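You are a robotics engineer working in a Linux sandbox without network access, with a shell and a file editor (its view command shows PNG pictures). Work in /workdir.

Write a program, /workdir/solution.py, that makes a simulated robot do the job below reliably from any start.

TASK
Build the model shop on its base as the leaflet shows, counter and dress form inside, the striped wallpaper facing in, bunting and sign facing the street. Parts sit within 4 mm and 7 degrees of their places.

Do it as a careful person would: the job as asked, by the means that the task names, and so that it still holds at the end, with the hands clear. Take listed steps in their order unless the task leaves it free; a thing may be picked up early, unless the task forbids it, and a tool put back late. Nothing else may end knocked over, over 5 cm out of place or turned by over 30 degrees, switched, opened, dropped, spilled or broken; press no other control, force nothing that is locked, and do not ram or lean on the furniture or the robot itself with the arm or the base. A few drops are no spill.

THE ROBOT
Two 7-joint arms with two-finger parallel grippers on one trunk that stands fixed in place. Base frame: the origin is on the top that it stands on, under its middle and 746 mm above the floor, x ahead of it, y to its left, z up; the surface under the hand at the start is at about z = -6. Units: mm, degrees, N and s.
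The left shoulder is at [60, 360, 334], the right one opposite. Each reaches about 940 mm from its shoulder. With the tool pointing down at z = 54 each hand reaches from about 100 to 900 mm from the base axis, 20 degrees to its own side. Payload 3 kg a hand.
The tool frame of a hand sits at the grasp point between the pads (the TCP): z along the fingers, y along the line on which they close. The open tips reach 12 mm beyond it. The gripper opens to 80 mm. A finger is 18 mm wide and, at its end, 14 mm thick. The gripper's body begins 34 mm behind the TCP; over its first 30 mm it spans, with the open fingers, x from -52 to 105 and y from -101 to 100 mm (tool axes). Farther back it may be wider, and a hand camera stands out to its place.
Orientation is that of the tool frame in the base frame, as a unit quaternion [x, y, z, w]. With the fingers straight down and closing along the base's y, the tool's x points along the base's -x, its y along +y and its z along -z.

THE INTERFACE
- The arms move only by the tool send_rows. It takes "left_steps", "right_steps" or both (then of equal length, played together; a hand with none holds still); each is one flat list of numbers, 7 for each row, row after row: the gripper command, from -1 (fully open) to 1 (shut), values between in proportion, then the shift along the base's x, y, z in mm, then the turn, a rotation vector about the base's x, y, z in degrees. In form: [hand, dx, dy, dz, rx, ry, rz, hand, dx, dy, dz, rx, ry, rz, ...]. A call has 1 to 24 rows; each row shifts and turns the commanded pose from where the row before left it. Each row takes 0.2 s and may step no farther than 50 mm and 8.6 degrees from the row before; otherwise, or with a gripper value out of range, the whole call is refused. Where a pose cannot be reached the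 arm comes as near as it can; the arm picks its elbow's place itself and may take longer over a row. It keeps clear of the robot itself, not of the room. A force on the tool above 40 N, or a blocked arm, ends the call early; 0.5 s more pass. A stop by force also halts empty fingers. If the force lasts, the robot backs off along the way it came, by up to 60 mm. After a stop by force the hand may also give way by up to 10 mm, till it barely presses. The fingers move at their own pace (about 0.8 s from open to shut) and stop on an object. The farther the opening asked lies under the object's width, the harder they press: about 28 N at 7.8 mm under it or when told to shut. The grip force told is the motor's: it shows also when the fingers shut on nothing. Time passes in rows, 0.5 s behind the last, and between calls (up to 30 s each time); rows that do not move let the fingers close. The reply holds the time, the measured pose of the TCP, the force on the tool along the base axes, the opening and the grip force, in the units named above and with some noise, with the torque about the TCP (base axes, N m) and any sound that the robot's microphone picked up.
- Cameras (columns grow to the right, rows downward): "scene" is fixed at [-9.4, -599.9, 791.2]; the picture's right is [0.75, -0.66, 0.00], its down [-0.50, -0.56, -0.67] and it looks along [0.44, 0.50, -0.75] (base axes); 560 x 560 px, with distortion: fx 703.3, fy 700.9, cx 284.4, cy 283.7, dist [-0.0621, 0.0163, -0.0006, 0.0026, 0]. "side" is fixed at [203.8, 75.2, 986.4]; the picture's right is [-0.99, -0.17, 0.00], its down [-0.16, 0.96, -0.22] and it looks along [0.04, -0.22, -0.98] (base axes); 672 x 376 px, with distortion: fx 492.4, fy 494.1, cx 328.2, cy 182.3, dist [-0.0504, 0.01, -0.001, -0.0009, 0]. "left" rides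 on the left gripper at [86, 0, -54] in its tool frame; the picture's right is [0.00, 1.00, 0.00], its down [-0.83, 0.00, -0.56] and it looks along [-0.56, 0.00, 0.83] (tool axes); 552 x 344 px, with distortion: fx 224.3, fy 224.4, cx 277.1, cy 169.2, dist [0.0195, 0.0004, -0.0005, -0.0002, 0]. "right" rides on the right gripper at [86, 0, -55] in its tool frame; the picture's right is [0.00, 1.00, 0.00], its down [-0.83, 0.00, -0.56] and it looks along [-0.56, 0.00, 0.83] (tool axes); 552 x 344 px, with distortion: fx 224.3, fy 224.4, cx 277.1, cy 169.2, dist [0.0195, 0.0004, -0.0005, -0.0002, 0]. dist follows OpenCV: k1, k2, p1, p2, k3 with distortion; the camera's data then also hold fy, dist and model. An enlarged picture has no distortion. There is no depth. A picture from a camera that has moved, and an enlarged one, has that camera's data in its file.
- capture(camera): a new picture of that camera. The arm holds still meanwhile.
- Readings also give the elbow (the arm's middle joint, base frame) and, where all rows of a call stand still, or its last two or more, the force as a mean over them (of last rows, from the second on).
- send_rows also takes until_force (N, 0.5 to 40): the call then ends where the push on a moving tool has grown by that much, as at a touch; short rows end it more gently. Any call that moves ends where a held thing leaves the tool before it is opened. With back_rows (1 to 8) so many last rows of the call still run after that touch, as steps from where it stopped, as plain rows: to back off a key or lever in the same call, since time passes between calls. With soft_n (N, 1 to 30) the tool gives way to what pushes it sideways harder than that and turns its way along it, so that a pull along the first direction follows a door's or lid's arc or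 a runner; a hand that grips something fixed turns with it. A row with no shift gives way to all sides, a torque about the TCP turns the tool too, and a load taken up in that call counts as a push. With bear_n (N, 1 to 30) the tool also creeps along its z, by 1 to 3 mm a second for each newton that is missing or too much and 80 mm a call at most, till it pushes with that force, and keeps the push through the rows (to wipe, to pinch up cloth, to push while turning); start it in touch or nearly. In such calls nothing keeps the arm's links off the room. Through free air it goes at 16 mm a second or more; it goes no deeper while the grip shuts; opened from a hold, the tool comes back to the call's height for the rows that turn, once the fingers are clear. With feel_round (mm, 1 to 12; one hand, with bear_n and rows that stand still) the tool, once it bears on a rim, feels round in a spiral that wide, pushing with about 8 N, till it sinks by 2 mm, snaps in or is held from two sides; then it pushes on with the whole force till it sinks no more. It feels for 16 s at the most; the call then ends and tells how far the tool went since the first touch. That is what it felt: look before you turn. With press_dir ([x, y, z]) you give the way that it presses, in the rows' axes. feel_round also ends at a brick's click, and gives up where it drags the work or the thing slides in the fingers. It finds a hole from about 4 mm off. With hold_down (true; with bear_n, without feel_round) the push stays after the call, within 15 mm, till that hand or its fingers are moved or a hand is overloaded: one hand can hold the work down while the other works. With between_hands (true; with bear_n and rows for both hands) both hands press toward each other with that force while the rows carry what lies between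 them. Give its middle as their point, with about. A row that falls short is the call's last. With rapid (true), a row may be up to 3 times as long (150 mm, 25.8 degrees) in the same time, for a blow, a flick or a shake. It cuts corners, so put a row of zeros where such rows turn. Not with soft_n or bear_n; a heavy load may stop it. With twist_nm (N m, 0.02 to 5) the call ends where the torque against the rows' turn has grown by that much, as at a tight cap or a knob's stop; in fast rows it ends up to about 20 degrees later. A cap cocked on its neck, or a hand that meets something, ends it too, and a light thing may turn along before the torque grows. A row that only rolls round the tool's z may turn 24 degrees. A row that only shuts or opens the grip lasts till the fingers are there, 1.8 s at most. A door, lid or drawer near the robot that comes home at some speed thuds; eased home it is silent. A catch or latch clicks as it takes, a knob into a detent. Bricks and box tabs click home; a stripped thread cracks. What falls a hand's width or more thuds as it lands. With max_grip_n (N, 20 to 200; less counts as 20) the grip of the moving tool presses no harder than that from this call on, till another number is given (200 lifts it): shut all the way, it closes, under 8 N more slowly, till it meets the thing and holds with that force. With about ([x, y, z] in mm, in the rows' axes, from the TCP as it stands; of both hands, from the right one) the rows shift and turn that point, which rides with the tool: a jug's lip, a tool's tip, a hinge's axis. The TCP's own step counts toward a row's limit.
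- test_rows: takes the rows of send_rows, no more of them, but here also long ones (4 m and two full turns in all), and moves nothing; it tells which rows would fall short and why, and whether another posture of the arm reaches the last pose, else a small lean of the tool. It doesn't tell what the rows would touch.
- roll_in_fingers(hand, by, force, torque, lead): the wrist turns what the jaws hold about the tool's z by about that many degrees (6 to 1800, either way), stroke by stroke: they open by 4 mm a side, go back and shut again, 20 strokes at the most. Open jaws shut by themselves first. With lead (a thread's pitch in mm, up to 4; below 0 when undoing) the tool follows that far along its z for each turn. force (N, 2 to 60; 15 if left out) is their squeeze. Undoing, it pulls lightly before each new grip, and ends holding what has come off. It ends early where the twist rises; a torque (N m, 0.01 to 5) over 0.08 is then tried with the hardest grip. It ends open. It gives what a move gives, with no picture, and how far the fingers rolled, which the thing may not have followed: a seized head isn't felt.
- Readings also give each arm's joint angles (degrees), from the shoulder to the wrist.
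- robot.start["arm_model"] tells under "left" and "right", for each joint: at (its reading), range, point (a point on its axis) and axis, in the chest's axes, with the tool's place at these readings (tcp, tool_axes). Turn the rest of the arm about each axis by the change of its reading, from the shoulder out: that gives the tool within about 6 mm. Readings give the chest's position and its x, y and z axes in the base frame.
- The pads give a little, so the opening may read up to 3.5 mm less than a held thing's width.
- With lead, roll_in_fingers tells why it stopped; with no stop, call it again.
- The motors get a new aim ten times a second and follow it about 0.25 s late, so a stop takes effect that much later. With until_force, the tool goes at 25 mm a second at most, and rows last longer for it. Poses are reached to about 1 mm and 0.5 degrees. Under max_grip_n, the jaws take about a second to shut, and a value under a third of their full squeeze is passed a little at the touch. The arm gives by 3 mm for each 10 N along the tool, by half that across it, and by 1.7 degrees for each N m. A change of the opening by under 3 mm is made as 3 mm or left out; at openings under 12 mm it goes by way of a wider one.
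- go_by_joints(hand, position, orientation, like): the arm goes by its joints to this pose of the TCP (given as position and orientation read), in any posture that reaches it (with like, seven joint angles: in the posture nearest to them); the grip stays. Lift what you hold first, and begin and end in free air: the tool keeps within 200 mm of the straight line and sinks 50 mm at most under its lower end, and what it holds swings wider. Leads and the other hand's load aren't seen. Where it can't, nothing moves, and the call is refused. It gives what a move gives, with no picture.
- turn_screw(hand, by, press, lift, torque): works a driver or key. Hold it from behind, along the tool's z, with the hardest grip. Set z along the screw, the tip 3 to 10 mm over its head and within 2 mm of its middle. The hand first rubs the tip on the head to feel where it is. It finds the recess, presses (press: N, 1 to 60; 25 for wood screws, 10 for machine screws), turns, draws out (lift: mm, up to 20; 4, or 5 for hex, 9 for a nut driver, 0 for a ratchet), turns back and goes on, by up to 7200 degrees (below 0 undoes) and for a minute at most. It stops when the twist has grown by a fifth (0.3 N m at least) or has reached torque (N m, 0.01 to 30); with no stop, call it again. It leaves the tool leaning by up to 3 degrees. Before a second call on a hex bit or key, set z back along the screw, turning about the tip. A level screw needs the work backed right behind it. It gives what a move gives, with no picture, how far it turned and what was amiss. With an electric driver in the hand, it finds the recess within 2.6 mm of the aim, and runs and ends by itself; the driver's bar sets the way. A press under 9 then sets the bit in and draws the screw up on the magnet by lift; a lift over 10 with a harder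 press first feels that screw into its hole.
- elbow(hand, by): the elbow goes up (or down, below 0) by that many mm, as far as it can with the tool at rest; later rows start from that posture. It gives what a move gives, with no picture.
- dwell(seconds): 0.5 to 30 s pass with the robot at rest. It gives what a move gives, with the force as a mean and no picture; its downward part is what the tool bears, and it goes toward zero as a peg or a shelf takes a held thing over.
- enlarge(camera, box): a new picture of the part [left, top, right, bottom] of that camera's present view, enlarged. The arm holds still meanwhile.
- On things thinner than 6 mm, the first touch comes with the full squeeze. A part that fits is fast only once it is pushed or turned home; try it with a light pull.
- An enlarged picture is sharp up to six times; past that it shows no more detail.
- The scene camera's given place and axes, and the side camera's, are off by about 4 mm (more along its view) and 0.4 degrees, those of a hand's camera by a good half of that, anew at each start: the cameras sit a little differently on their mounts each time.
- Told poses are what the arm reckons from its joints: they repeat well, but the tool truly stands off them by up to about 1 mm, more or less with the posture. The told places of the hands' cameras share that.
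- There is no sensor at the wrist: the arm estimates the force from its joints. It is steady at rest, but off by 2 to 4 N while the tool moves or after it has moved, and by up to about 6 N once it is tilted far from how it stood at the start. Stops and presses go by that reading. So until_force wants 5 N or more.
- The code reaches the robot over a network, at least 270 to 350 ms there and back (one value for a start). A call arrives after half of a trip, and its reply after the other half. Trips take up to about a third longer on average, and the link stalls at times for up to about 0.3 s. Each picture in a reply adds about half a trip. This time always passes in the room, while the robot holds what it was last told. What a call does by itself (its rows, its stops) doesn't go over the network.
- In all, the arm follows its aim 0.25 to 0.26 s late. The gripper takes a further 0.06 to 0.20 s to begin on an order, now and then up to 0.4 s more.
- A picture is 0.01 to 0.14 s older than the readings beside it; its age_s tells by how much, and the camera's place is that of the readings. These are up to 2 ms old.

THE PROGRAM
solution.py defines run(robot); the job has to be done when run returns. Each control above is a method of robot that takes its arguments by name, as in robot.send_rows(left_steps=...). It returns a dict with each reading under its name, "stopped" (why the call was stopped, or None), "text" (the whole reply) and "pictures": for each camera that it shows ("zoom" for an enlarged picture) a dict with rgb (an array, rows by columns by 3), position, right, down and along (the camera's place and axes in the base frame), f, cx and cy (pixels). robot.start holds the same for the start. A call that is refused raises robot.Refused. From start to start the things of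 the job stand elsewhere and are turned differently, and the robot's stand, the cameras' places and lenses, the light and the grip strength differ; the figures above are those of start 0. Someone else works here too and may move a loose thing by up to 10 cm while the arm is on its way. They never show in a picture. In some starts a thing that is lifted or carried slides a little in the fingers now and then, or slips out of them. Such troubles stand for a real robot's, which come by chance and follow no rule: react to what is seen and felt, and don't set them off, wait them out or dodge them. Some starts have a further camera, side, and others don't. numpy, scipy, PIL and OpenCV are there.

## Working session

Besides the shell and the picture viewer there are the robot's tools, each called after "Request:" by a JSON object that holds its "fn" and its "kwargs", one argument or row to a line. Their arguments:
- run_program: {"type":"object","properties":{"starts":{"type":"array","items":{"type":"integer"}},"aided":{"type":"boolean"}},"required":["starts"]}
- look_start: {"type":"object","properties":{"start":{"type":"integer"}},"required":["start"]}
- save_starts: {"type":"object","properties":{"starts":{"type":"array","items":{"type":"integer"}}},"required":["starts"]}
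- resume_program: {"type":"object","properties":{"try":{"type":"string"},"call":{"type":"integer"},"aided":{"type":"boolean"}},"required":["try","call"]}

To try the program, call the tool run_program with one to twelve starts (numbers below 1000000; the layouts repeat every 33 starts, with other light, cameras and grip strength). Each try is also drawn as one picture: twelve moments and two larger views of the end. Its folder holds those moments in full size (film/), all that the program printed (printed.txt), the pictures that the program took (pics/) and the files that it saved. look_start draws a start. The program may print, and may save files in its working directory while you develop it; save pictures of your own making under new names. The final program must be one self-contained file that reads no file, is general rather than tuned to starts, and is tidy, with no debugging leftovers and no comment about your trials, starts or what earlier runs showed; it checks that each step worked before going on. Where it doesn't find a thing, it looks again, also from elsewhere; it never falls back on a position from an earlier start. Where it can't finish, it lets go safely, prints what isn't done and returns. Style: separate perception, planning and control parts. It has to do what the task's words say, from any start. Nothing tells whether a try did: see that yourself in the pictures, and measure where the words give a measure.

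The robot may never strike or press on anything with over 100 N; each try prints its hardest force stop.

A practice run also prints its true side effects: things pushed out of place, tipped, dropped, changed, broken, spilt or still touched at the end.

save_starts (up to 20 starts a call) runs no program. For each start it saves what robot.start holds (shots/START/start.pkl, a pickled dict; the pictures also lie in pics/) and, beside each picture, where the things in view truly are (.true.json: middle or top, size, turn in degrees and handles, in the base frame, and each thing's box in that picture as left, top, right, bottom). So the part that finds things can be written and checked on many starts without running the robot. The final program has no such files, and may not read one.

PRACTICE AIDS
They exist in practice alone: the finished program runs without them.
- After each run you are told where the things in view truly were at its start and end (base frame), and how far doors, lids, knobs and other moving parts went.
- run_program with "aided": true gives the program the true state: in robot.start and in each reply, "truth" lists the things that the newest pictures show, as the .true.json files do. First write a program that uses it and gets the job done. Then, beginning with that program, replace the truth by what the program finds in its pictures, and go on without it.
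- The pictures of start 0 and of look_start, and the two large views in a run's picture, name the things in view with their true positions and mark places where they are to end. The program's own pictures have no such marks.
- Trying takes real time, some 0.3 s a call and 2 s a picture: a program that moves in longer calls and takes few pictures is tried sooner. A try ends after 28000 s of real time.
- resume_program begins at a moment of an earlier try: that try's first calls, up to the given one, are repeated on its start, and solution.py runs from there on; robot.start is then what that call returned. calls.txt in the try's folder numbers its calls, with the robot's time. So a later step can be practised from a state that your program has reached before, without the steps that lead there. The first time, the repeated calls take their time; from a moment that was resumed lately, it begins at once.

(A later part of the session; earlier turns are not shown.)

```bash
cd /workdir && cat dev/src/60_rig* dev/src/65_motion* dev/src/70_eyes* 
```

```text
# =============================================================================
# Control
# =============================================================================

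class Trouble(Exception):
    """A step did not go as planned."""


class OutOfReach(Trouble):
    """The robot would not go where a plan wanted it."""


class Lost(Trouble):
    """A thing is not where it was believed to be."""

    def __init__(self, thing):
        super().__init__(f"the {thing.name} is not where it was")
        self.thing = thing


class Blocked(Trouble):
    """A held part did not go home."""

    def __init__(self, part):
        super().__init__(f"the {part.name} does not go home")
        self.part = part


class Rig:
    """The robot's controls, in poses and postures. aim is the pose that each hand was last told."""

    def __init__(self, robot):
        self.robot, self.reply = robot, robot.start
        self.aim = {hand: self.pose(hand) for hand in OTHER}
        self.opening = {hand: 80.0 for hand in OTHER}
        self.mount = {hand: np.zeros(6) for hand in OTHER}
        self.lens = {hand: Picture(robot.start["pictures"][hand], self.mount[hand]) for hand in OTHER}
        self.camera_in_tool = {hand: inverse(self.aim[hand]) @ self.lens[hand].told for hand in OTHER}

    def pose(self, hand):
        T = pose(*self.reply[hand + "_position"])
        T[:3, :3] = Rotation.from_quat(self.reply[hand + "_orientation"]).as_matrix()
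        return T

    def joints(self, hand):
        return np.array(self.reply[hand + "_joint angles"])

    def width(self, hand):
        return self.reply[hand + "_width"]

    def force(self, hand):
        return np.array(self.reply[hand + "_contact_force"])

    def body(self, hand):
        """Blocks that cover this arm with its hand, and the fixed parts of the robot."""
        links = BALL_LINK <= 6
        balls = np.c_[arm_balls(hand, self.joints(hand))[links], BALL_RADIUS[links]]
        cubes = Boxes.spanning(*[np.add.outer(ball[:3], (-ball[3], ball[3])) for ball in balls])
        return cubes + hand_boxes(self.width(hand)).moved(self.pose(hand)) + COLUMNS

    def steps(self, hand, rows):
        return {hand + "_steps": [float(value) for row in rows for value in (1 - self.opening[hand] / 40, *row)]}

    def change_to(self, hand, T):
        return np.r_[(T - self.aim[hand])[:3, 3], turn_between(self.aim[hand], T)]

    def move(self, hand, T, step=30.0, touch=None, bear=None):
        """Go straight to T in rows of this length; with touch, stop at that force. Tells whether it was stopped."""
        options = {name: force for name, force in (("until_force", touch), ("bear_n", bear)) if force}
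        start, change = self.aim[hand], self.change_to(hand, T)
        count = int(max(norm(change[:3]) / step, norm(change[3:]) / min(8, step / 2))) + 1
        for done in range(0, count, 24):
            rows = self.steps(hand, [change / count] * min(24, count - done))
            self.reply = self.robot.send_rows(**rows, **options)
            if self.reply["stopped"]:
                now = self.pose(hand)
                gone = change * (np.r_[(now - start)[:3, 3], turn_between(start, now)] @ change) / (change @ change + 1e-9)
                on_line = pose(*(start[:3, 3] + gone[:3]), *gone[3:]) @ shifted(start, -start[:3, 3])
                self.aim[hand] = on_line if "row's line" in self.reply["stopped"] else now
                return True
        self.aim[hand] = T if norm((T - self.pose(hand))[:3, 3]) < 6 else self.pose(hand)
        return False

    def feel(self, hand, width):
        """Bear down and feel round for a hole."""
        self.reply = self.robot.send_rows(**self.steps(hand, np.zeros((3, 6))), bear_n=8, feel_round=width,
                                          press_dir=[0, 0, -1])
        self.aim[hand] = shifted(self.aim[hand], (self.pose(hand) - self.aim[hand])[:3, 3])

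    def require_reach(self, hand, T, any_posture=False):
        rows = self.steps(hand, [self.change_to(hand, T) / 6] * 6)
        text = self.robot.test_rows(**rows)["text"]
        if "fall short" in text and not (any_posture and "another posture of the arm reaches" in text):
            note("UNREACHED", text)  #DBG
            raise OutOfReach(f"the {hand} hand does not reach {T[:3, 3].round()}")

    def set_opening(self, hand, opening, force=None):
        self.opening[hand] = float(np.clip(opening, 0, 80))
        self.reply = self.robot.send_rows(**self.steps(hand, np.zeros((3, 6))), **({"max_grip_n": force} if force else {}))
        return self.width(hand)

    def go(self, hand, joints):
        """One move by the joints; tells whether the arm got there."""
        T = tool_pose(hand, joints)
        try:
            self.reply = self.robot.go_by_joints(
                hand=hand, position=T[:3, 3].tolist(), like=joints.tolist(),
                orientation=Rotation.from_matrix(T[:3, :3]).as_quat().tolist())
        except self.robot.Refused:
            return False
        self.aim[hand] = self.pose(hand) if self.reply["stopped"] else T
        return not self.reply["stopped"]

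    def enlarge(self, hand, box):
        reply = self.robot.enlarge(camera=hand, box=[int(round(edge)) for edge in box])
        picture = Picture(reply["pictures"]["zoom"], self.mount[hand])
        picture.tool = picture.told @ inverse(self.camera_in_tool[hand])
        picture.robot = finger_outline(self.width(hand)).moved(picture.tool) + self.body(OTHER[hand])
        return picture

    def look(self, hand, points=None, most=5.0):
        """A picture of the hand's camera, enlarged round the points by this factor at most."""
        lens = self.lens[hand]
        if points is None:
            return self.enlarge(hand, (0, 0, *lens.size))
        pixels = lens.pixels(apply(inverse(self.pose(hand) @ self.camera_in_tool[hand]), points))
        low, high = np.clip([pixels.min(0), pixels.max(0)], 0, lens.size)
        half = lens.size / 2 * np.clip(((high - low + 10) / lens.size).max(), 1 / most, 1)
        middle = np.clip((low + high) / 2, half, lens.size - half)
        return self.enlarge(hand, (*(middle - half), *(middle + half)))


EMPTY_WIDTH = 1.2


class Mover:
    """Moves the arms through the free space of the world."""

    def __init__(self, rig, world):
        self.rig, self.world = rig, world

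    def space(self, hand):
        world, part = self.world, self.world.held(hand)
        return Space(hand, world.clutter([part]) + world.floor(), self.rig.joints(OTHER[hand]),
                     hand_boxes(self.rig.width(hand)), part and part.box().moved(part.hold.pose))

    def check_load(self, hand):
        """Keep track of what the hand holds, and notice when it has left the fingers."""
        part = self.world.held(hand)
        if part:
            part.pose = self.rig.pose(hand) @ part.hold.pose
            if self.rig.width(hand) < EMPTY_WIDTH:
                part.hold = None
                raise Lost(part)

    def go(self, hand, goal):
        """Take the arm to a posture along a free route."""
        for attempt in range(4):
            start = self.rig.joints(hand)
            if np.abs(start - goal).max() < 1:
                return
            route = self.space(hand).route(start, goal, attempt)
            if route is None:
                continue
            hops = []
            for a, b in zip([start] + route, route):
                count = int(travel(a, b) * (attempt + 1) / 110) + 1
                hops += list(np.linspace(a, b, count + 1)[1:])
            arrived = all(self.rig.go(hand, hop) for hop in hops)
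            self.check_load(hand)
            if arrived:
                return
        raise OutOfReach(f"there is no free way for the {hand} arm")

    def park(self, hand, rest=None):
        """Take an arm out of the other one's way."""
        rest = RESTS[hand][0] if rest is None else rest
        if np.abs(self.rig.joints(hand) - rest).max() > 15:
            try:
                self.go(hand, rest)
            except OutOfReach:
                self.go(OTHER[hand], RESTS[OTHER[hand]][0])
                self.go(hand, rest)

    def rise(self, hand, z):
        now = self.rig.aim[hand]
        if now[2, 3] < z:
            self.rig.move(hand, shifted(now, (z - now[2, 3]) * UP))


WIDE = (5, 3, 2, 1.2, 0.7, 0.5)
NARROW = WIDE[2:]
CALIBRATION_VIEWS = [(-135, -30, 170), (-90, 0, 290), (-20, -30, 300), (20, 5, 190), (90, -30, 170), (135, 0, 220)]


class Eyes:
    """Takes pictures with the hands' cameras and keeps the world up to date."""

    def __init__(self, rig, world, planner, mover):
        self.rig, self.world, self.planner, self.mover = rig, world, planner, mover
        self.calibrated = set()

    def aim(self, hand, points, *wishes, hiders=Boxes.spanning()):
        """Point a hand's camera at the points; tells whether it could."""
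        rig = self.rig
        posture = self.planner.view(hand, np.atleast_2d(points), wishes, hiders + rig.body(OTHER[hand]),
                                    rig.joints(OTHER[hand]), rig.joints(hand))
        if posture is None:
            return False
        try:
            self.mover.go(hand, posture)
        except Trouble:
            return False
        return True

    def calibrate(self, hand):
        world, base = self.world, self.world.base
        if hand in self.calibrated:
            return
        self.mover.park(OTHER[hand])
        pictures = [self.rig.look(hand, base.corners()) for view in CALIBRATION_VIEWS
                    if self.aim(hand, base.corners(), view)]
        fit = fit_mount(base, pictures, 0.003 if self.calibrated else 0.03)
        note("calibrated", hand, fit.share, base.scale, self.rig.mount[hand])  #DBG
        if fit.share < 0.8:
            raise Lost(base)
        world.set_scale(base.scale)
        world.table = base.at(z=-BASE_HEIGHT)[2, 3]
        self.calibrated.add(hand)

    def locate(self, thing, pictures, reaches):
        """Correct the place and turn of a standing thing by the pictures, and take along what stands in it."""
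        world, before = self.world, thing.pose
        fit = fit_standing(thing, pictures, world.blockers(thing), reaches)
        shot(thing, pictures[-1], world.blockers(thing), fit)  #DBG
        if fit.worst_share < 0.4:
            thing.pose = before
            raise Lost(thing)
        thing.pose = slid(before, *fit.values[[0, 1, 5]])
        world.follow(thing, before)

    def sight(self, hand, thing, reaches, earlier=()):
        """Correct the pose of a thing in a hand's view, by way of the board that it stands in."""
        board = self.world.board_under(thing)
        picture = self.rig.look(hand, board.corners(6))
        self.locate(board, [*earlier, picture], reaches)
        return picture

    def confirm(self, part, pictures):
        """Check that a part is where it is believed to be."""
        twin = copy.copy(part)
        fit = fit_pose(twin, pictures, (0.5, 0.5, 0.8, 2, 2, 1), self.world.blockers(part), NARROW, part.pose)
        shot(twin, pictures[-1], self.world.blockers(part), fit)  #DBG
        note("confirm", part.name, fit.share)  #DBG

    def check_hold(self, part, reaches):
        """See how a part sits in the fingers. A panel shows its edge alone, which tells nothing along its face."""
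        hold, shape = part.hold, part.shape
        self.mover.check_load(hold.hand)
        picture = self.rig.look(hold.hand, part.corners(12))
        side_on = not shape.flat and not blindness(picture.tool, part.pose, self.world.clutter([part]))
        sigmas = (0, 0.4, 0, 0.3, 0, 0.5) if shape.flat else (1.2, 0.4, 0.7 * side_on, 0.3, 3 if side_on else 0.5, 0.5)
        part.pose = picture.tool @ hold.pose
        fit = fit_held(part, picture.tool, picture, sigmas, self.world.blockers(part), reaches,
                       sags=range(0, 13, 3) if side_on else [0])
        shot(part, picture, self.world.blockers(part), fit)  #DBG
        if fit.share > 0.4:
            hold.pose = inverse(picture.tool) @ part.pose
        return picture

    def inspect(self, part, board=None):
        """Have the other hand's camera see from the side how a held part hangs, and stands to a board."""
        rig, hold = self.rig, part.hold
        self.mover.check_load(hold.hand)
        watcher, tool, blockers = OTHER[hold.hand], rig.pose(hold.hand), self.world.blockers(part)
        back, across = rig.joints(watcher), np.degrees(np.arctan2(tool[1, 1], tool[0, 1]))
        if not self.aim(watcher, part.corners(), (across, 30, 260), (across + 180, 30, 260), hiders=blockers):
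            note("NOVIEW")  #DBG
            return
        picture = rig.look(watcher, part.corners(22), most=6)
        if board:
            twin = copy.copy(board)
            fit = fit_standing(twin, [picture, rig.look(watcher, board.corners(6))], self.world.blockers(board), WIDE)
            note("watcher off", fit.values, fit.share)  #DBG
            if fit.share > 0.6:
                picture.told = board.pose @ inverse(twin.pose) @ picture.told
        fit = fit_held(part, tool, picture, (3, 0.2, 3, 0.2, 6, 0), blockers, WIDE,
                       sags=(0, 6, 12, 18), swings=(0, -10, 10, -25, 25))
        shot(part, picture, blockers, fit)  #DBG
        note("inspected", fit.share, (part.pose - tool @ hold.pose)[:3, 3], turn_between(tool @ hold.pose, part.pose))  #DBG
        if fit.share > 0.4:
            hold.pose = inverse(tool) @ part.pose
        self.mover.go(watcher, back)
```

```bash
cd /workdir && cat dev/src/75_hands* dev/src/80_job* dev/tw.py dev/e_truth.py dev/mk.py dev/lg.py dev/ed.py dev/env.py
```

```text
GRIP_FORCE = 20.0
TOUCH = 8.0
FIRM = 14.0
SEATED = 2.5
# How wide a part feels round for its hole, try by try.
SPIRALS = (0, 0, 2.5, 4)


class Hands:
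    """Takes parts up, puts them down and slides things over the table."""

    def __init__(self, rig, world, planner, mover, eyes):
        self.rig, self.world, self.planner, self.mover, self.eyes = rig, world, planner, mover, eyes
        self.way_out = {}

    def arrive(self, access):
        self.mover.park(OTHER[access.hand], access.rest)
        self.mover.go(access.hand, access.above)
        self.way_out[access.hand] = self.rig.aim[access.hand]

    def withdraw(self):
        """Take a hand that is down at the work up again, the way it came."""
        while self.way_out:
            hand, above = self.way_out.popitem()
            start = self.rig.aim[hand]
            self.rig.move(hand, shifted(start, np.clip(above[2, 3] - start[2, 3], 0, 15) * UP), step=4)
            self.rig.move(hand, shifted(start, (above - start)[:3, 3]), step=20)

    def let_go(self, hand, width):
        self.rig.set_opening(hand, width + RELEASE_SPARE)
        if part := self.world.held(hand):
            part.hold = None

    def approach(self, part, plan):
        """Bring the fingers down to a part, looking at it on the way."""
        rig, hand = self.rig, plan.pick.hand
        rig.set_opening(hand, plan.width and plan.width + PICK_SPARE)
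        self.arrive(plan.pick)
        rig.require_reach(hand, part.pose @ plan.grip)
        pictures = [self.eyes.sight(hand, part, WIDE)]
        lift = self.planner.lift(part.pose)
        for height in (40, 0):
            if rig.move(hand, shifted(part.pose @ plan.grip, lift * height / lift[2]), 20, None if height else TOUCH):
                raise Lost(part)
            if part.carrier:
                pictures.append(rig.look(hand, part.corners(6)))
            pictures.append(self.eyes.sight(hand, part, WIDE[1:], pictures[-1:]))
        rig.move(hand, part.pose @ plan.grip, step=2)

    def shut(self, part, plan):
        hand = plan.pick.hand
        width = self.rig.set_opening(hand, 0, GRIP_FORCE)
        note("shut", width, plan.width, self.rig.force(hand))  #DBG
        if not max(plan.width - 4.5, EMPTY_WIDTH) < width < plan.width + 2:
            self.let_go(hand, max(width, plan.width))
            raise Lost(part)

    def pick(self, part, plan):
        hand = plan.pick.hand
        self.approach(part, plan)
        self.shut(part, plan)
        in_hand = inverse(self.rig.pose(hand)) @ part.pose
        part.hold, part.carrier = Hold(hand, in_hand, plan.width), None
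        note("lift")  #DBG
        self.withdraw()
        self.mover.check_load(hand)

    def put(self, part, plan):
        """Lower a held part onto its goal, and let it go once it is home."""
        rig, hand, goal = self.rig, plan.place.hand, plan.goal
        board = goal.support and self.world.board_under(goal.support)

        def tool_at(height, sidestep=0.0):
            return goal.pose(0) @ pose(0, sidestep, height, rz=plan.turn) @ inverse(part.hold.pose)

        def height():
            self.mover.check_load(hand)
            return (part.pose - goal.pose(0))[2, 3]

        def look(reaches):
            picture = self.eyes.check_hold(part, reaches)
            if board:
                self.eyes.sight(hand, board, reaches, [picture])

        def check_grip():
            slip = part.hold.pose @ plan.grip
            if norm(slip[:3, 3]) > 6 or norm(turn_between(np.eye(4), slip)) > 6:
                raise Trouble(f"the {part.name} has slid in the fingers")

        self.arrive(plan.place)
        look(WIDE)
        check_grip()
        rig.require_reach(hand, tool_at(0))
        rig.move(hand, tool_at(height(), goal.sidestep))
        self.way_out[hand] = tool_at(height())
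        for gap, step in ((25, 5), (5, 2.5)):
            if rig.move(hand, tool_at(goal.entry + gap, goal.sidestep), step, TOUCH):
                note("blocked at", height())  #DBG
                raise Blocked(part)
        for attempt, spiral in enumerate(SPIRALS):
            if attempt:
                rig.move(hand, shifted(rig.aim[hand], (goal.entry + 5 - height()) * UP), 2.5)
            look(NARROW)
            if board and (attempt % 2 or blindness(tool_at(0), goal.pose(0), self.planner.surroundings(part)[0])):
                self.eyes.inspect(part, board)
            check_grip()
            rig.move(hand, tool_at(goal.entry + 3), 2, TOUCH)
            for force in (TOUCH, TOUCH if part.shape.round else FIRM):
                if height() > SEATED:
                    rig.move(hand, tool_at(-5), 1.2, force)
                    note("pushed", attempt, force, height(), rig.force(hand), bool(rig.reply["stopped"]), (inverse(goal.pose(0)) @ part.pose)[:2, 3])  #DBG
            if board and spiral and height() > goal.entry - SEATED:
                rig.feel(hand, spiral)
                note("felt", attempt, spiral, height(), (inverse(goal.pose(0)) @ part.pose)[:2, 3])  #DBG
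            if height() < SEATED:
                break
        if abs(height()) > SEATED:
            raise Blocked(part)
        self.let_go(hand, plan.width)
        part.pose, part.carrier = goal.pose(plan.turn), goal.support and goal.support.name
        self.withdraw()
        self.eyes.sight(hand, part, WIDE)
        self.eyes.confirm(part, [rig.look(hand, part.corners(8))])

    def slide(self, slide, plan, handle=None):
        """Draw a thing along its way, by a handle or else with the finger tips pressed on its top."""
        rig, hand, thing = self.rig, plan.pick.hand, slide.thing
        self.approach(handle or thing, plan)
        if handle:
            self.shut(handle, plan)
        else:
            rig.move(hand, shifted(rig.aim[hand], -6 * UP), 1, TOUCH)
        start, before = rig.aim[hand], thing.pose
        lift = (self.way_out[hand] - start)[2, 3] * UP
        for T in slide.way[1:]:
            if rig.move(hand, T @ inverse(slide.way[0]) @ start, 5, touch=handle and 20, bear=None if handle else 8):
                break
        thing.pose = shifted(rig.aim[hand], (start - rig.aim[hand])[2, 3] * UP) @ inverse(start) @ before
        self.world.follow(thing, before)
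        self.let_go(hand, plan.width)
        self.way_out[hand] = shifted(rig.aim[hand], lift)
        self.withdraw()


# =============================================================================
# The job
# =============================================================================

ATTEMPTS = 10
AWKWARD = 9.0


class Builder:
    def __init__(self, robot):
        self.rig, self.world = Rig(robot), World()
        self.planner = Planner(self.world)
        self.mover = Mover(self.rig, self.world)
        self.eyes = Eyes(self.rig, self.world, self.planner, self.mover)
        self.hands = Hands(self.rig, self.world, self.planner, self.mover, self.eyes)
        self.refusals = 0

    def build(self):
        self.eyes.survey()
        counter, *others = self.world.parts
        self.insist(self.fit, counter)
        self.insist(self.make_room, counter)
        for part in others:
            self.insist(self.fit, part)

    def insist(self, step, *arguments):
        """Take a step again and again, each time after seeing what stood in its way."""
        trouble, self.refusals = None, 0
        for _ in range(ATTEMPTS):
            try:
                self.hands.withdraw()
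                if isinstance(trouble, Lost):
                    self.eyes.search(trouble.thing)
                if isinstance(trouble, Blocked):
                    self.eyes.inspect(trouble.part)
                    self.eyes.search(self.world.base)
                return step(*arguments)
            except Trouble as caught:
                note("TROUBLE", caught)  #DBG
                trouble = caught
                self.refusals += isinstance(trouble, OutOfReach)
        raise trouble

    def choose(self, plans, part):
        """The best of the plans, or a later one for each that the robot has refused."""
        if not plans:
            raise Trouble(f"no hand has a way to move the {part.name}")
        return plans[self.refusals % len(plans)]

    def carry(self, part, plans):
        plan = self.choose(plans, part)
        note("====", part.name, plan.place.hand, plan.cost, "lean", np.degrees(np.arcsin(-plan.grip[2, 0])), "to", plan.goal.support and plan.goal.support.name)  #DBG
        if not part.hold:
            self.hands.pick(part, plan)
        self.hands.put(part, plan)

    def slide(self, slide, handle=None):
        thing = slide.thing
        swept = Boxes(slide.way @ thing.box().poses, np.repeat(thing.box().halves, len(slide.way), 0))
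        for part in slide.blockers:
            self.carry(part, self.planner.set_aside(part, swept))
        slide.blockers = []
        note("==== slide", thing.name, (slide.way[-1] - slide.way[0])[:2, 3], turn_between(slide.way[0], slide.way[-1])[2])  #DBG
        self.hands.slide(slide, self.choose(self.planner.pulls(slide, handle), thing), handle)
        self.eyes.search(thing)

    def fit(self, part):
        """Seat a part, by way of a better place on the table where the hands need that."""
        planner, world = self.planner, self.world
        if part.placed:
            return
        plans = planner.plans(part, world.seat(part))
        if part.hold and self.refusals:
            plans = []
        if not plans or plans[0].cost > AWKWARD and part.loose:
            if ways := planner.plans(part, world.berth(part)) if part.berth else planner.set_aside(part):
                self.carry(part, ways)
            elif part.shape is ROOF and (slide := planner.roof_slide(part)):
                self.slide(slide)
            plans = planner.plans(part, world.seat(part))
        self.carry(part, plans)

    def make_room(self, handle):
        """Slide the base to where all seats are in reach, and clear away parts that the shop would hem in."""
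        if slide := self.planner.base_slide(handle):
            self.slide(slide, handle)
        for part in self.planner.hemmed_in():
            if ways := self.planner.set_aside(part):
                self.carry(part, ways)


def run(robot):
    robot = Spy(robot)  #DBG
    builder = Builder(robot)
    try:
        builder.build()
    except Trouble as trouble:
        print(f"Stopped: {trouble}.")
    builder.hands.withdraw()
    report(builder, robot)  #DBG
# development only: fill a World from the truth
def fill_world(W,T,leaf_x=None):
    by={}
    for t in T: by.setdefault(t['name'],[]).append(t)
    b=by['shop base'][0]; s=b['size'][0]/190; W.set_scale(s); W.table=b['foot_top_z'][0]
    P=lambda t,z=None: pose(t['centre'][0],t['centre'][1],W.table if z is None else z,rz=t['yaw'])
    W.base.pose=P(b,W.table+14*s)
    lw=by['long shop wall'][0]; W.rack.pose=P(lw,W.table+14*s)@pose(0,-90*s,0)
    for n,m in {'stand':'dress form stand','counter':'shop counter','roof':'shop roof','chimney':'chimney','dress form':'dress form'}.items():
        if m in by: W.things[n].pose=P(by[m][0])
    for n,t in zip(['left pot','middle pot'],by.get('rose pot',[])): W.things[n].pose=P(t)
    for p in W.parts:
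        if p.berth: p.pose=W.rack.at(*p.berth);p.carrier='rack'
    l=by.get('shop leaflet')
    if l:
        l=l[0]; F=pose(l['centre'][0],l['centre'][1],W.table,rz=l['yaw']+90)@pose(-l['size'][1]/2)
    else: F=pose(leaf_x,-200,W.table)
    W.backdrop=Boxes.spanning((0,200,-1500,1500,-30,305)).moved(F@pose(ry=31))+backdrop([])
import pickle
def keep(name,p,png=True):
    if png: cv2.imwrite(name+'.png',p.rgb[::-1,::-1,::-1])
    pickle.dump({k:v for k,v in p.__dict__.items() if k in('tool','mount','rgb','focal','centre','size','told')}|{'rb':(p.robot.poses.astype('f'),p.robot.halves)},open(name+'.pkl','wb'))
def fetch(f):
    p=Picture.__new__(Picture);p.__dict__.update(pickle.load(open(f,'rb')));return fix(p)
def fix(p):
    p.robot=Boxes(*p.rb) if hasattr(p,'rb') else finger_outline(p.opening).moved(p.tool)+COLUMNS;return p
def say(rig,h,tag=''):
    r=rig.reply;print(tag,'t',r['time'],h,r[h+'_position'],'F',r[h+'_contact_force'],'T',r[h+'_wrist_torque'],'w',r[h+'_width'],r[h+'_gripper_force'],r['stopped'],[l for l in r['text'].split('\n') if not l.startswith(('left_','right_','chest','time','left joints','right joints','truth'))])
def draw(things,p,blockers=None,gain=.7,k=1,reach=None):
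    im=(255*(p.rgb/255)**gain).astype(np.uint8)
    if k!=1: im=cv2.resize(im,None,fx=k,fy=k,interpolation=cv2.INTER_CUBIC)
    for t in things:
        e=visible_edges(t,p,blockers)
        if not len(e): continue
        u,n,d=normals_in_picture(t,p,e);f,_,w,_=match_edges(t,p,e,.5)
        good=w*(np.abs(dot(f-u,n))/d<2.5*np.hypot(.11,.4/d))
        for a,g in zip(u,good): cv2.circle(im,tuple(int(round(x)) for x in ((a+.5)*k-.5)*16),int(1.1*16),(0,255,0) if g>.5 else (0,255,255) if g>0 else (255,0,0),-1,cv2.LINE_AA,4)
    return im[::-1,::-1]
class Spy:
    """logs refusals and gathers the truth"""
    def __init__(s,robot): s.r=robot;s.seen={};s.start=robot.start;s.Refused=robot.Refused;s.last={};s.note(robot.start)
    def note(s,r):
        for t in r.get('truth',[]): s.seen[t['name'],tuple(t['centre'])]=t
        if r.get('truth'): s.last=LOG['truth']=r['truth']
    def __getattr__(s,k):
        f=getattr(s.r,k)
        def g(**a):
            try: r=f(**a)
            except s.Refused as e: note('REFUSED',k,{x:np.round(v,1).tolist() if isinstance(v,list) else v for x,v in a.items()},e);raise
            if k in('enlarge','capture'): s.note(r)
            LOG['t']=r.get('time',LOG['t'])
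            if k in('send_rows','go_by_joints'):
                x=[l for l in r['text'].split('\n') if l and not l.startswith(('left_','right_','chest','time','left joints','right joints','truth'))]
                if r['stopped'] or any('ound' in l for l in x): note('  REPLY',k,[l[:36] if 'as much as was asked' in l else l for l in x])
            if k=='go_by_joints':
                e=np.abs(np.array(r[a['hand']+'_joint angles'])-a['like']).max()
                if e>6 or r['stopped']: note('GO off',e,r['stopped'],np.round(a['like']),r[a['hand']+'_joint angles'])
            if k=='send_rows' and 'out of reach' in r['text']: note('SHORT',[l for l in r['text'].split('\n') if 'out of reach' in l])
            return r
        return g
np.set_printoptions(suppress=True,precision=2,linewidth=200)
LOG={'n':0,'t':0,'f':None,'pics':True}
def note(*a):
    if LOG['f'] is None: LOG['f']=open('log.txt','w')
    print(f"{LOG['t']:6.0f}",*[round(float(x),3) if isinstance(x,(float,np.floating)) else x for x in a],file=LOG['f'],flush=True)
def shot(thing,p,blockers,fit):
    LOG['n']+=1;name=f"{LOG['n']:03d}_{thing.name.replace(' ','_')}"
    note('  fit',name,f'{fit.worst_share:.2f}/{sum(map(len,fit.met))}',fit.values,'true-est',truth_miss(thing,p))
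    d={k:v for k,v in p.__dict__.items() if k in('tool','mount','focal','centre','size','told')}|{'rb':(p.robot.poses.astype('f'),p.robot.halves)}
    if not hasattr(p,'file'): p.file=name+'.jpg';cv2.imwrite(p.file,p.rgb[::-1,::-1,::-1],[cv2.IMWRITE_JPEG_QUALITY,96,cv2.IMWRITE_JPEG_SAMPLING_FACTOR,cv2.IMWRITE_JPEG_SAMPLING_FACTOR_444])
    pickle.dump((name,p.file,d,thing.name,thing.pose,thing.scale,None if blockers is None else (blockers.poses,blockers.halves)),open('shots.pkl','ab'))
def shots(run):
    f=open(run+'/shots.pkl','rb');out={};W=World()
    while True:
        try: name,file,d,n,P,s,b=pickle.load(f)
        except EOFError: return out
        p=Picture.__new__(Picture);p.__dict__.update(d);fix(p);p.rgb=np.ascontiguousarray(cv2.imread(run+'/'+file)[::-1,::-1,::-1]);p.file=file
        import copy;t=copy.copy(W.things[n]);t.pose=P;t.scale=s;out[int(name[:3])]=(t,p,None if b is None else Boxes(*b))

NAMES={'stand':'dress form stand','counter':'shop counter','roof':'shop roof','chimney':'chimney','dress form':'dress form','base':'shop base','rack':'wall rack','long wall':'long shop wall','left wall':'short shop wall','right wall':'short shop wall','window':'window panel','gate':'gate panel','sign':'shop sign','lamp':'street lamp','left pot':'rose pot','middle pot':'rose pot'}
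def truth_miss(thing,p):
    c=thing.at(z=(thing.shape.top+thing.shape.bottom)/2)[:3,3];T=[t for t in LOG.get('truth',[]) if t['name']==NAMES[thing.name]]
    if not T: return ''
    t=min(T,key=lambda t:norm(t['centre']-c));d=(t['centre']-c)
    return f"{d.round(1)} tilt {t['tilt']}"+(f" !!! tool {(d@p.tool[:3,:3]).round(1)}" if norm(d)>3 else '')
def HOOK(*a): pass
def report(b,robot):
    W=b.world
    if not robot.start.get('truth'): return
    try:
        b.mover.park('right');robot.seen.clear()
        for hd in (90,-90):
            b.eyes.aim('left',W.base.at(z=30)[:3,3],(yaw_of(W.base.pose)+hd,0,300));keep(f'end{hd}',b.rig.look('left',W.base.corners(60)))
    except Trouble as e: note('report',e)
    T=list(robot.seen.values());t=[t for t in T if t['name']=='shop base'][0];s=W.base.scale
    B=pose(*t['centre'],rz=t['yaw'])@pose(z=7*s);V=World();V.set_scale(s);V.base.pose=B;bad=[]
    for p in V.parts:
        p.pose=V.seated_pose(p);c=p.at(z=p.shape.top/2)[:3,3];C=[t for t in T if t['name']==NAMES[p.name]]
        if not C: note('END',p.name,'unseen');continue
        t=min(C,key=lambda t:norm(t['centre']-c));d=(t['centre']-c)@B[:3,:3];dy=min(abs(wrap(t['yaw']-yaw_of(B)-a)) for a in p.turns)*(not p.shape.round)
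        note('END',p.name,d.round(1),t['tilt'],dy)
        if norm(d)>2.6 or t['tilt']>4 or dy>4: bad.append((p.name,d.round(1).tolist(),t['tilt'],round(dy)))
    print('t',LOG['t'],'BAD',bad)
def _survey(self):
    W=self.world;T=self.rig.robot.start['truth']
    for h in OTHER: self.mover.rise(h,380)
    self.mover.park('right');self.aim('left',np.array([330,-170,0]),(0,-CAMERA_TILT,430));self.rig.look('left')
    T=list(self.rig.robot.seen.values())
    fill_world(W,T,max([t['centre'][0] for t in T if t['name'] in NAMES.values()])+65)
    for h in OTHER: self.calibrate(h)
def _search(self,thing):
    W=self.world;r=self.rig.robot;r.seen.clear()
    h='right' if W.held('left') else 'left'
    self.mover.park(OTHER[h]);self.aim(h,np.array([330,-170,0]),(0,-CAMERA_TILT,430));p=self.rig.look(h)
    p=self.rig.look(h,apply(pose(*thing.pose[:2,3]),[(-130,-130,0),(130,130,0)]));keep(f"search{LOG['n']}",p)
    T=[t for t in r.seen.values() if t['name']==NAMES[thing.name]]
    if not T: note('no truth for',thing.name);return
    t=min(T,key=lambda t:norm(t['centre'][:2]-thing.pose[:2,3]));note('SEARCH',thing.name,'was',thing.pose[:3,3],'is',t['centre'],t['yaw'],t['tilt'],t['foot_top_z'])
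    if t['tilt']>10 or isinstance(thing,Part) and not thing.carrier and t['foot_top_z'][0]>W.table+2: raise Skip()
    B=thing.pose
    if getattr(thing,'carrier',None) and norm(t['centre'][:2]-B[:2,3])<4: return
    thing.pose=pose(*t['centre'][:2],W.table-thing.shape.bottom*thing.scale,rz=t['yaw']);W.follow(thing,B)
    if isinstance(thing,Part): thing.carrier=None
class Skip(Exception): pass
_insist=Builder.insist
def _ins(self,step,part):
    try:
        if part.support!='base' and not self.world.things[part.support].placed: return
        _insist(self,step,part)
    except (Skip,Trouble) as e:
        print('SKIP',part.name,e);note('SKIP',part.name,e);self.hands.withdraw()
        if any(p.hold for p in self.world.parts): raise Trouble('held')
        if not part.carrier: part.pose=None
Builder.insist=_ins;Eyes.survey=_survey;Eyes.search=_search
# python3 dev/mk.py exp.py  -> solution.py = src + tw + exp
import sys;sys.path.insert(0,'/workdir/dev')
from lib import source
s=source()
for f in sys.argv[1:]: s+='\n'+open(f).read()
compile(s,'s','exec');open('/workdir/solution.py','w').write(s)
# compact log: one line per carry
import sys,re,glob
for f in sorted(glob.glob('/workdir/runs/'+sys.argv[1]+'/log.txt')):
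    print('#',f.split('/')[-2]);line='';odd=False
    def flush():
        global line,odd
        if line and (odd or len(sys.argv)>2): print(line[:420])
        line='';odd=False
    for l in open(f):
        w=l.split()
        if len(w)<2: continue
        k=w[1]
        if k=='====': flush();line=w[0]+' '+re.sub(r'(\d+\.\d)\d+',r'\1',' '.join(w[2:])).replace(' to base','').replace(' lean ',' L')+':';odd='slide' in l
        elif k=='pushed':
            line+=f' p{float(w[4]):.0f}';odd|=line.count(' p')>3
        elif k=='confirm': line+=f' c{float(w[-1]):.2f}';odd|=float(w[-1])<.55
        elif k=='fit':
            s=float(w[3].split('/')[0])
            if s<.5 or '!!!' in l: line+=f' [{w[2][:7]} {w[3]}'+(' '+re.sub(r'\s+',' ',l[l.index('true-est')+9:l.index('!!!')]) if '!!!' in l else '')+']';odd=True
        elif k=='lift': line+=' ^'+w[0]
        elif k in('shut','END','calibrated','GO'): pass
        elif k=='REPLY':
            if 'left the' in l or 'ound' in l or 'block' in l or 'above 40' in l or 'go_by' in l: line+=' {'+w[0]+re.sub(r'stopped in row \d+ \(\w+ hand\)','',' '.join(w[2:]))[:110]+'}';odd=True
        elif k=='REFUSED': line+=' REF';odd=True
        else: line+=' <'+' '.join(w[1:])[:90]+'>';odd=True
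    flush()
def sub(f,*pairs):
    import glob
    f=glob.glob('/workdir/dev/'+(f if f.endswith('.py') else 'src/'+f+'*.py'))[0];s=open(f).read()
    for a,b in zip(pairs[::2],pairs[1::2]):
        assert a in s,(f,a);s=s.replace(a,b)
    open(f,'w').write(s)
def between(f,a,b,new):
    import glob
    f=glob.glob('/workdir/dev/'+(f if f.endswith('.py') else 'src/'+f+'*.py'))[0];s=open(f).read()
    i=s.index(a);j=len(s) if b is None else s.index(b,i);open(f,'w').write(s[:i]+new+s[j:])
import sys,time,pickle,glob,os;sys.path.insert(0,'/workdir/dev')
from lib import source
from truths import truth
exec(source());exec(open('/workdir/dev/tw.py').read())
np.set_printoptions(suppress=True,linewidth=150,precision=2)
if os.path.exists("/workdir/tmp/m.png"): os.remove("/workdir/tmp/m.png")
def sv(im,n='m'): cv2.imwrite(f'/workdir/tmp/{n}.png',np.ascontiguousarray(im[...,::-1]))
def tile(ims,cols):
    h=max(i.shape[0] for i in ims);w=max(i.shape[1] for i in ims);o=np.zeros((h*((len(ims)+cols-1)//cols),w*cols,3),np.uint8)
    for k,i in enumerate(ims): o[k//cols*h:k//cols*h+i.shape[0],k%cols*w:k%cols*w+i.shape[1]]=i
    return o
```

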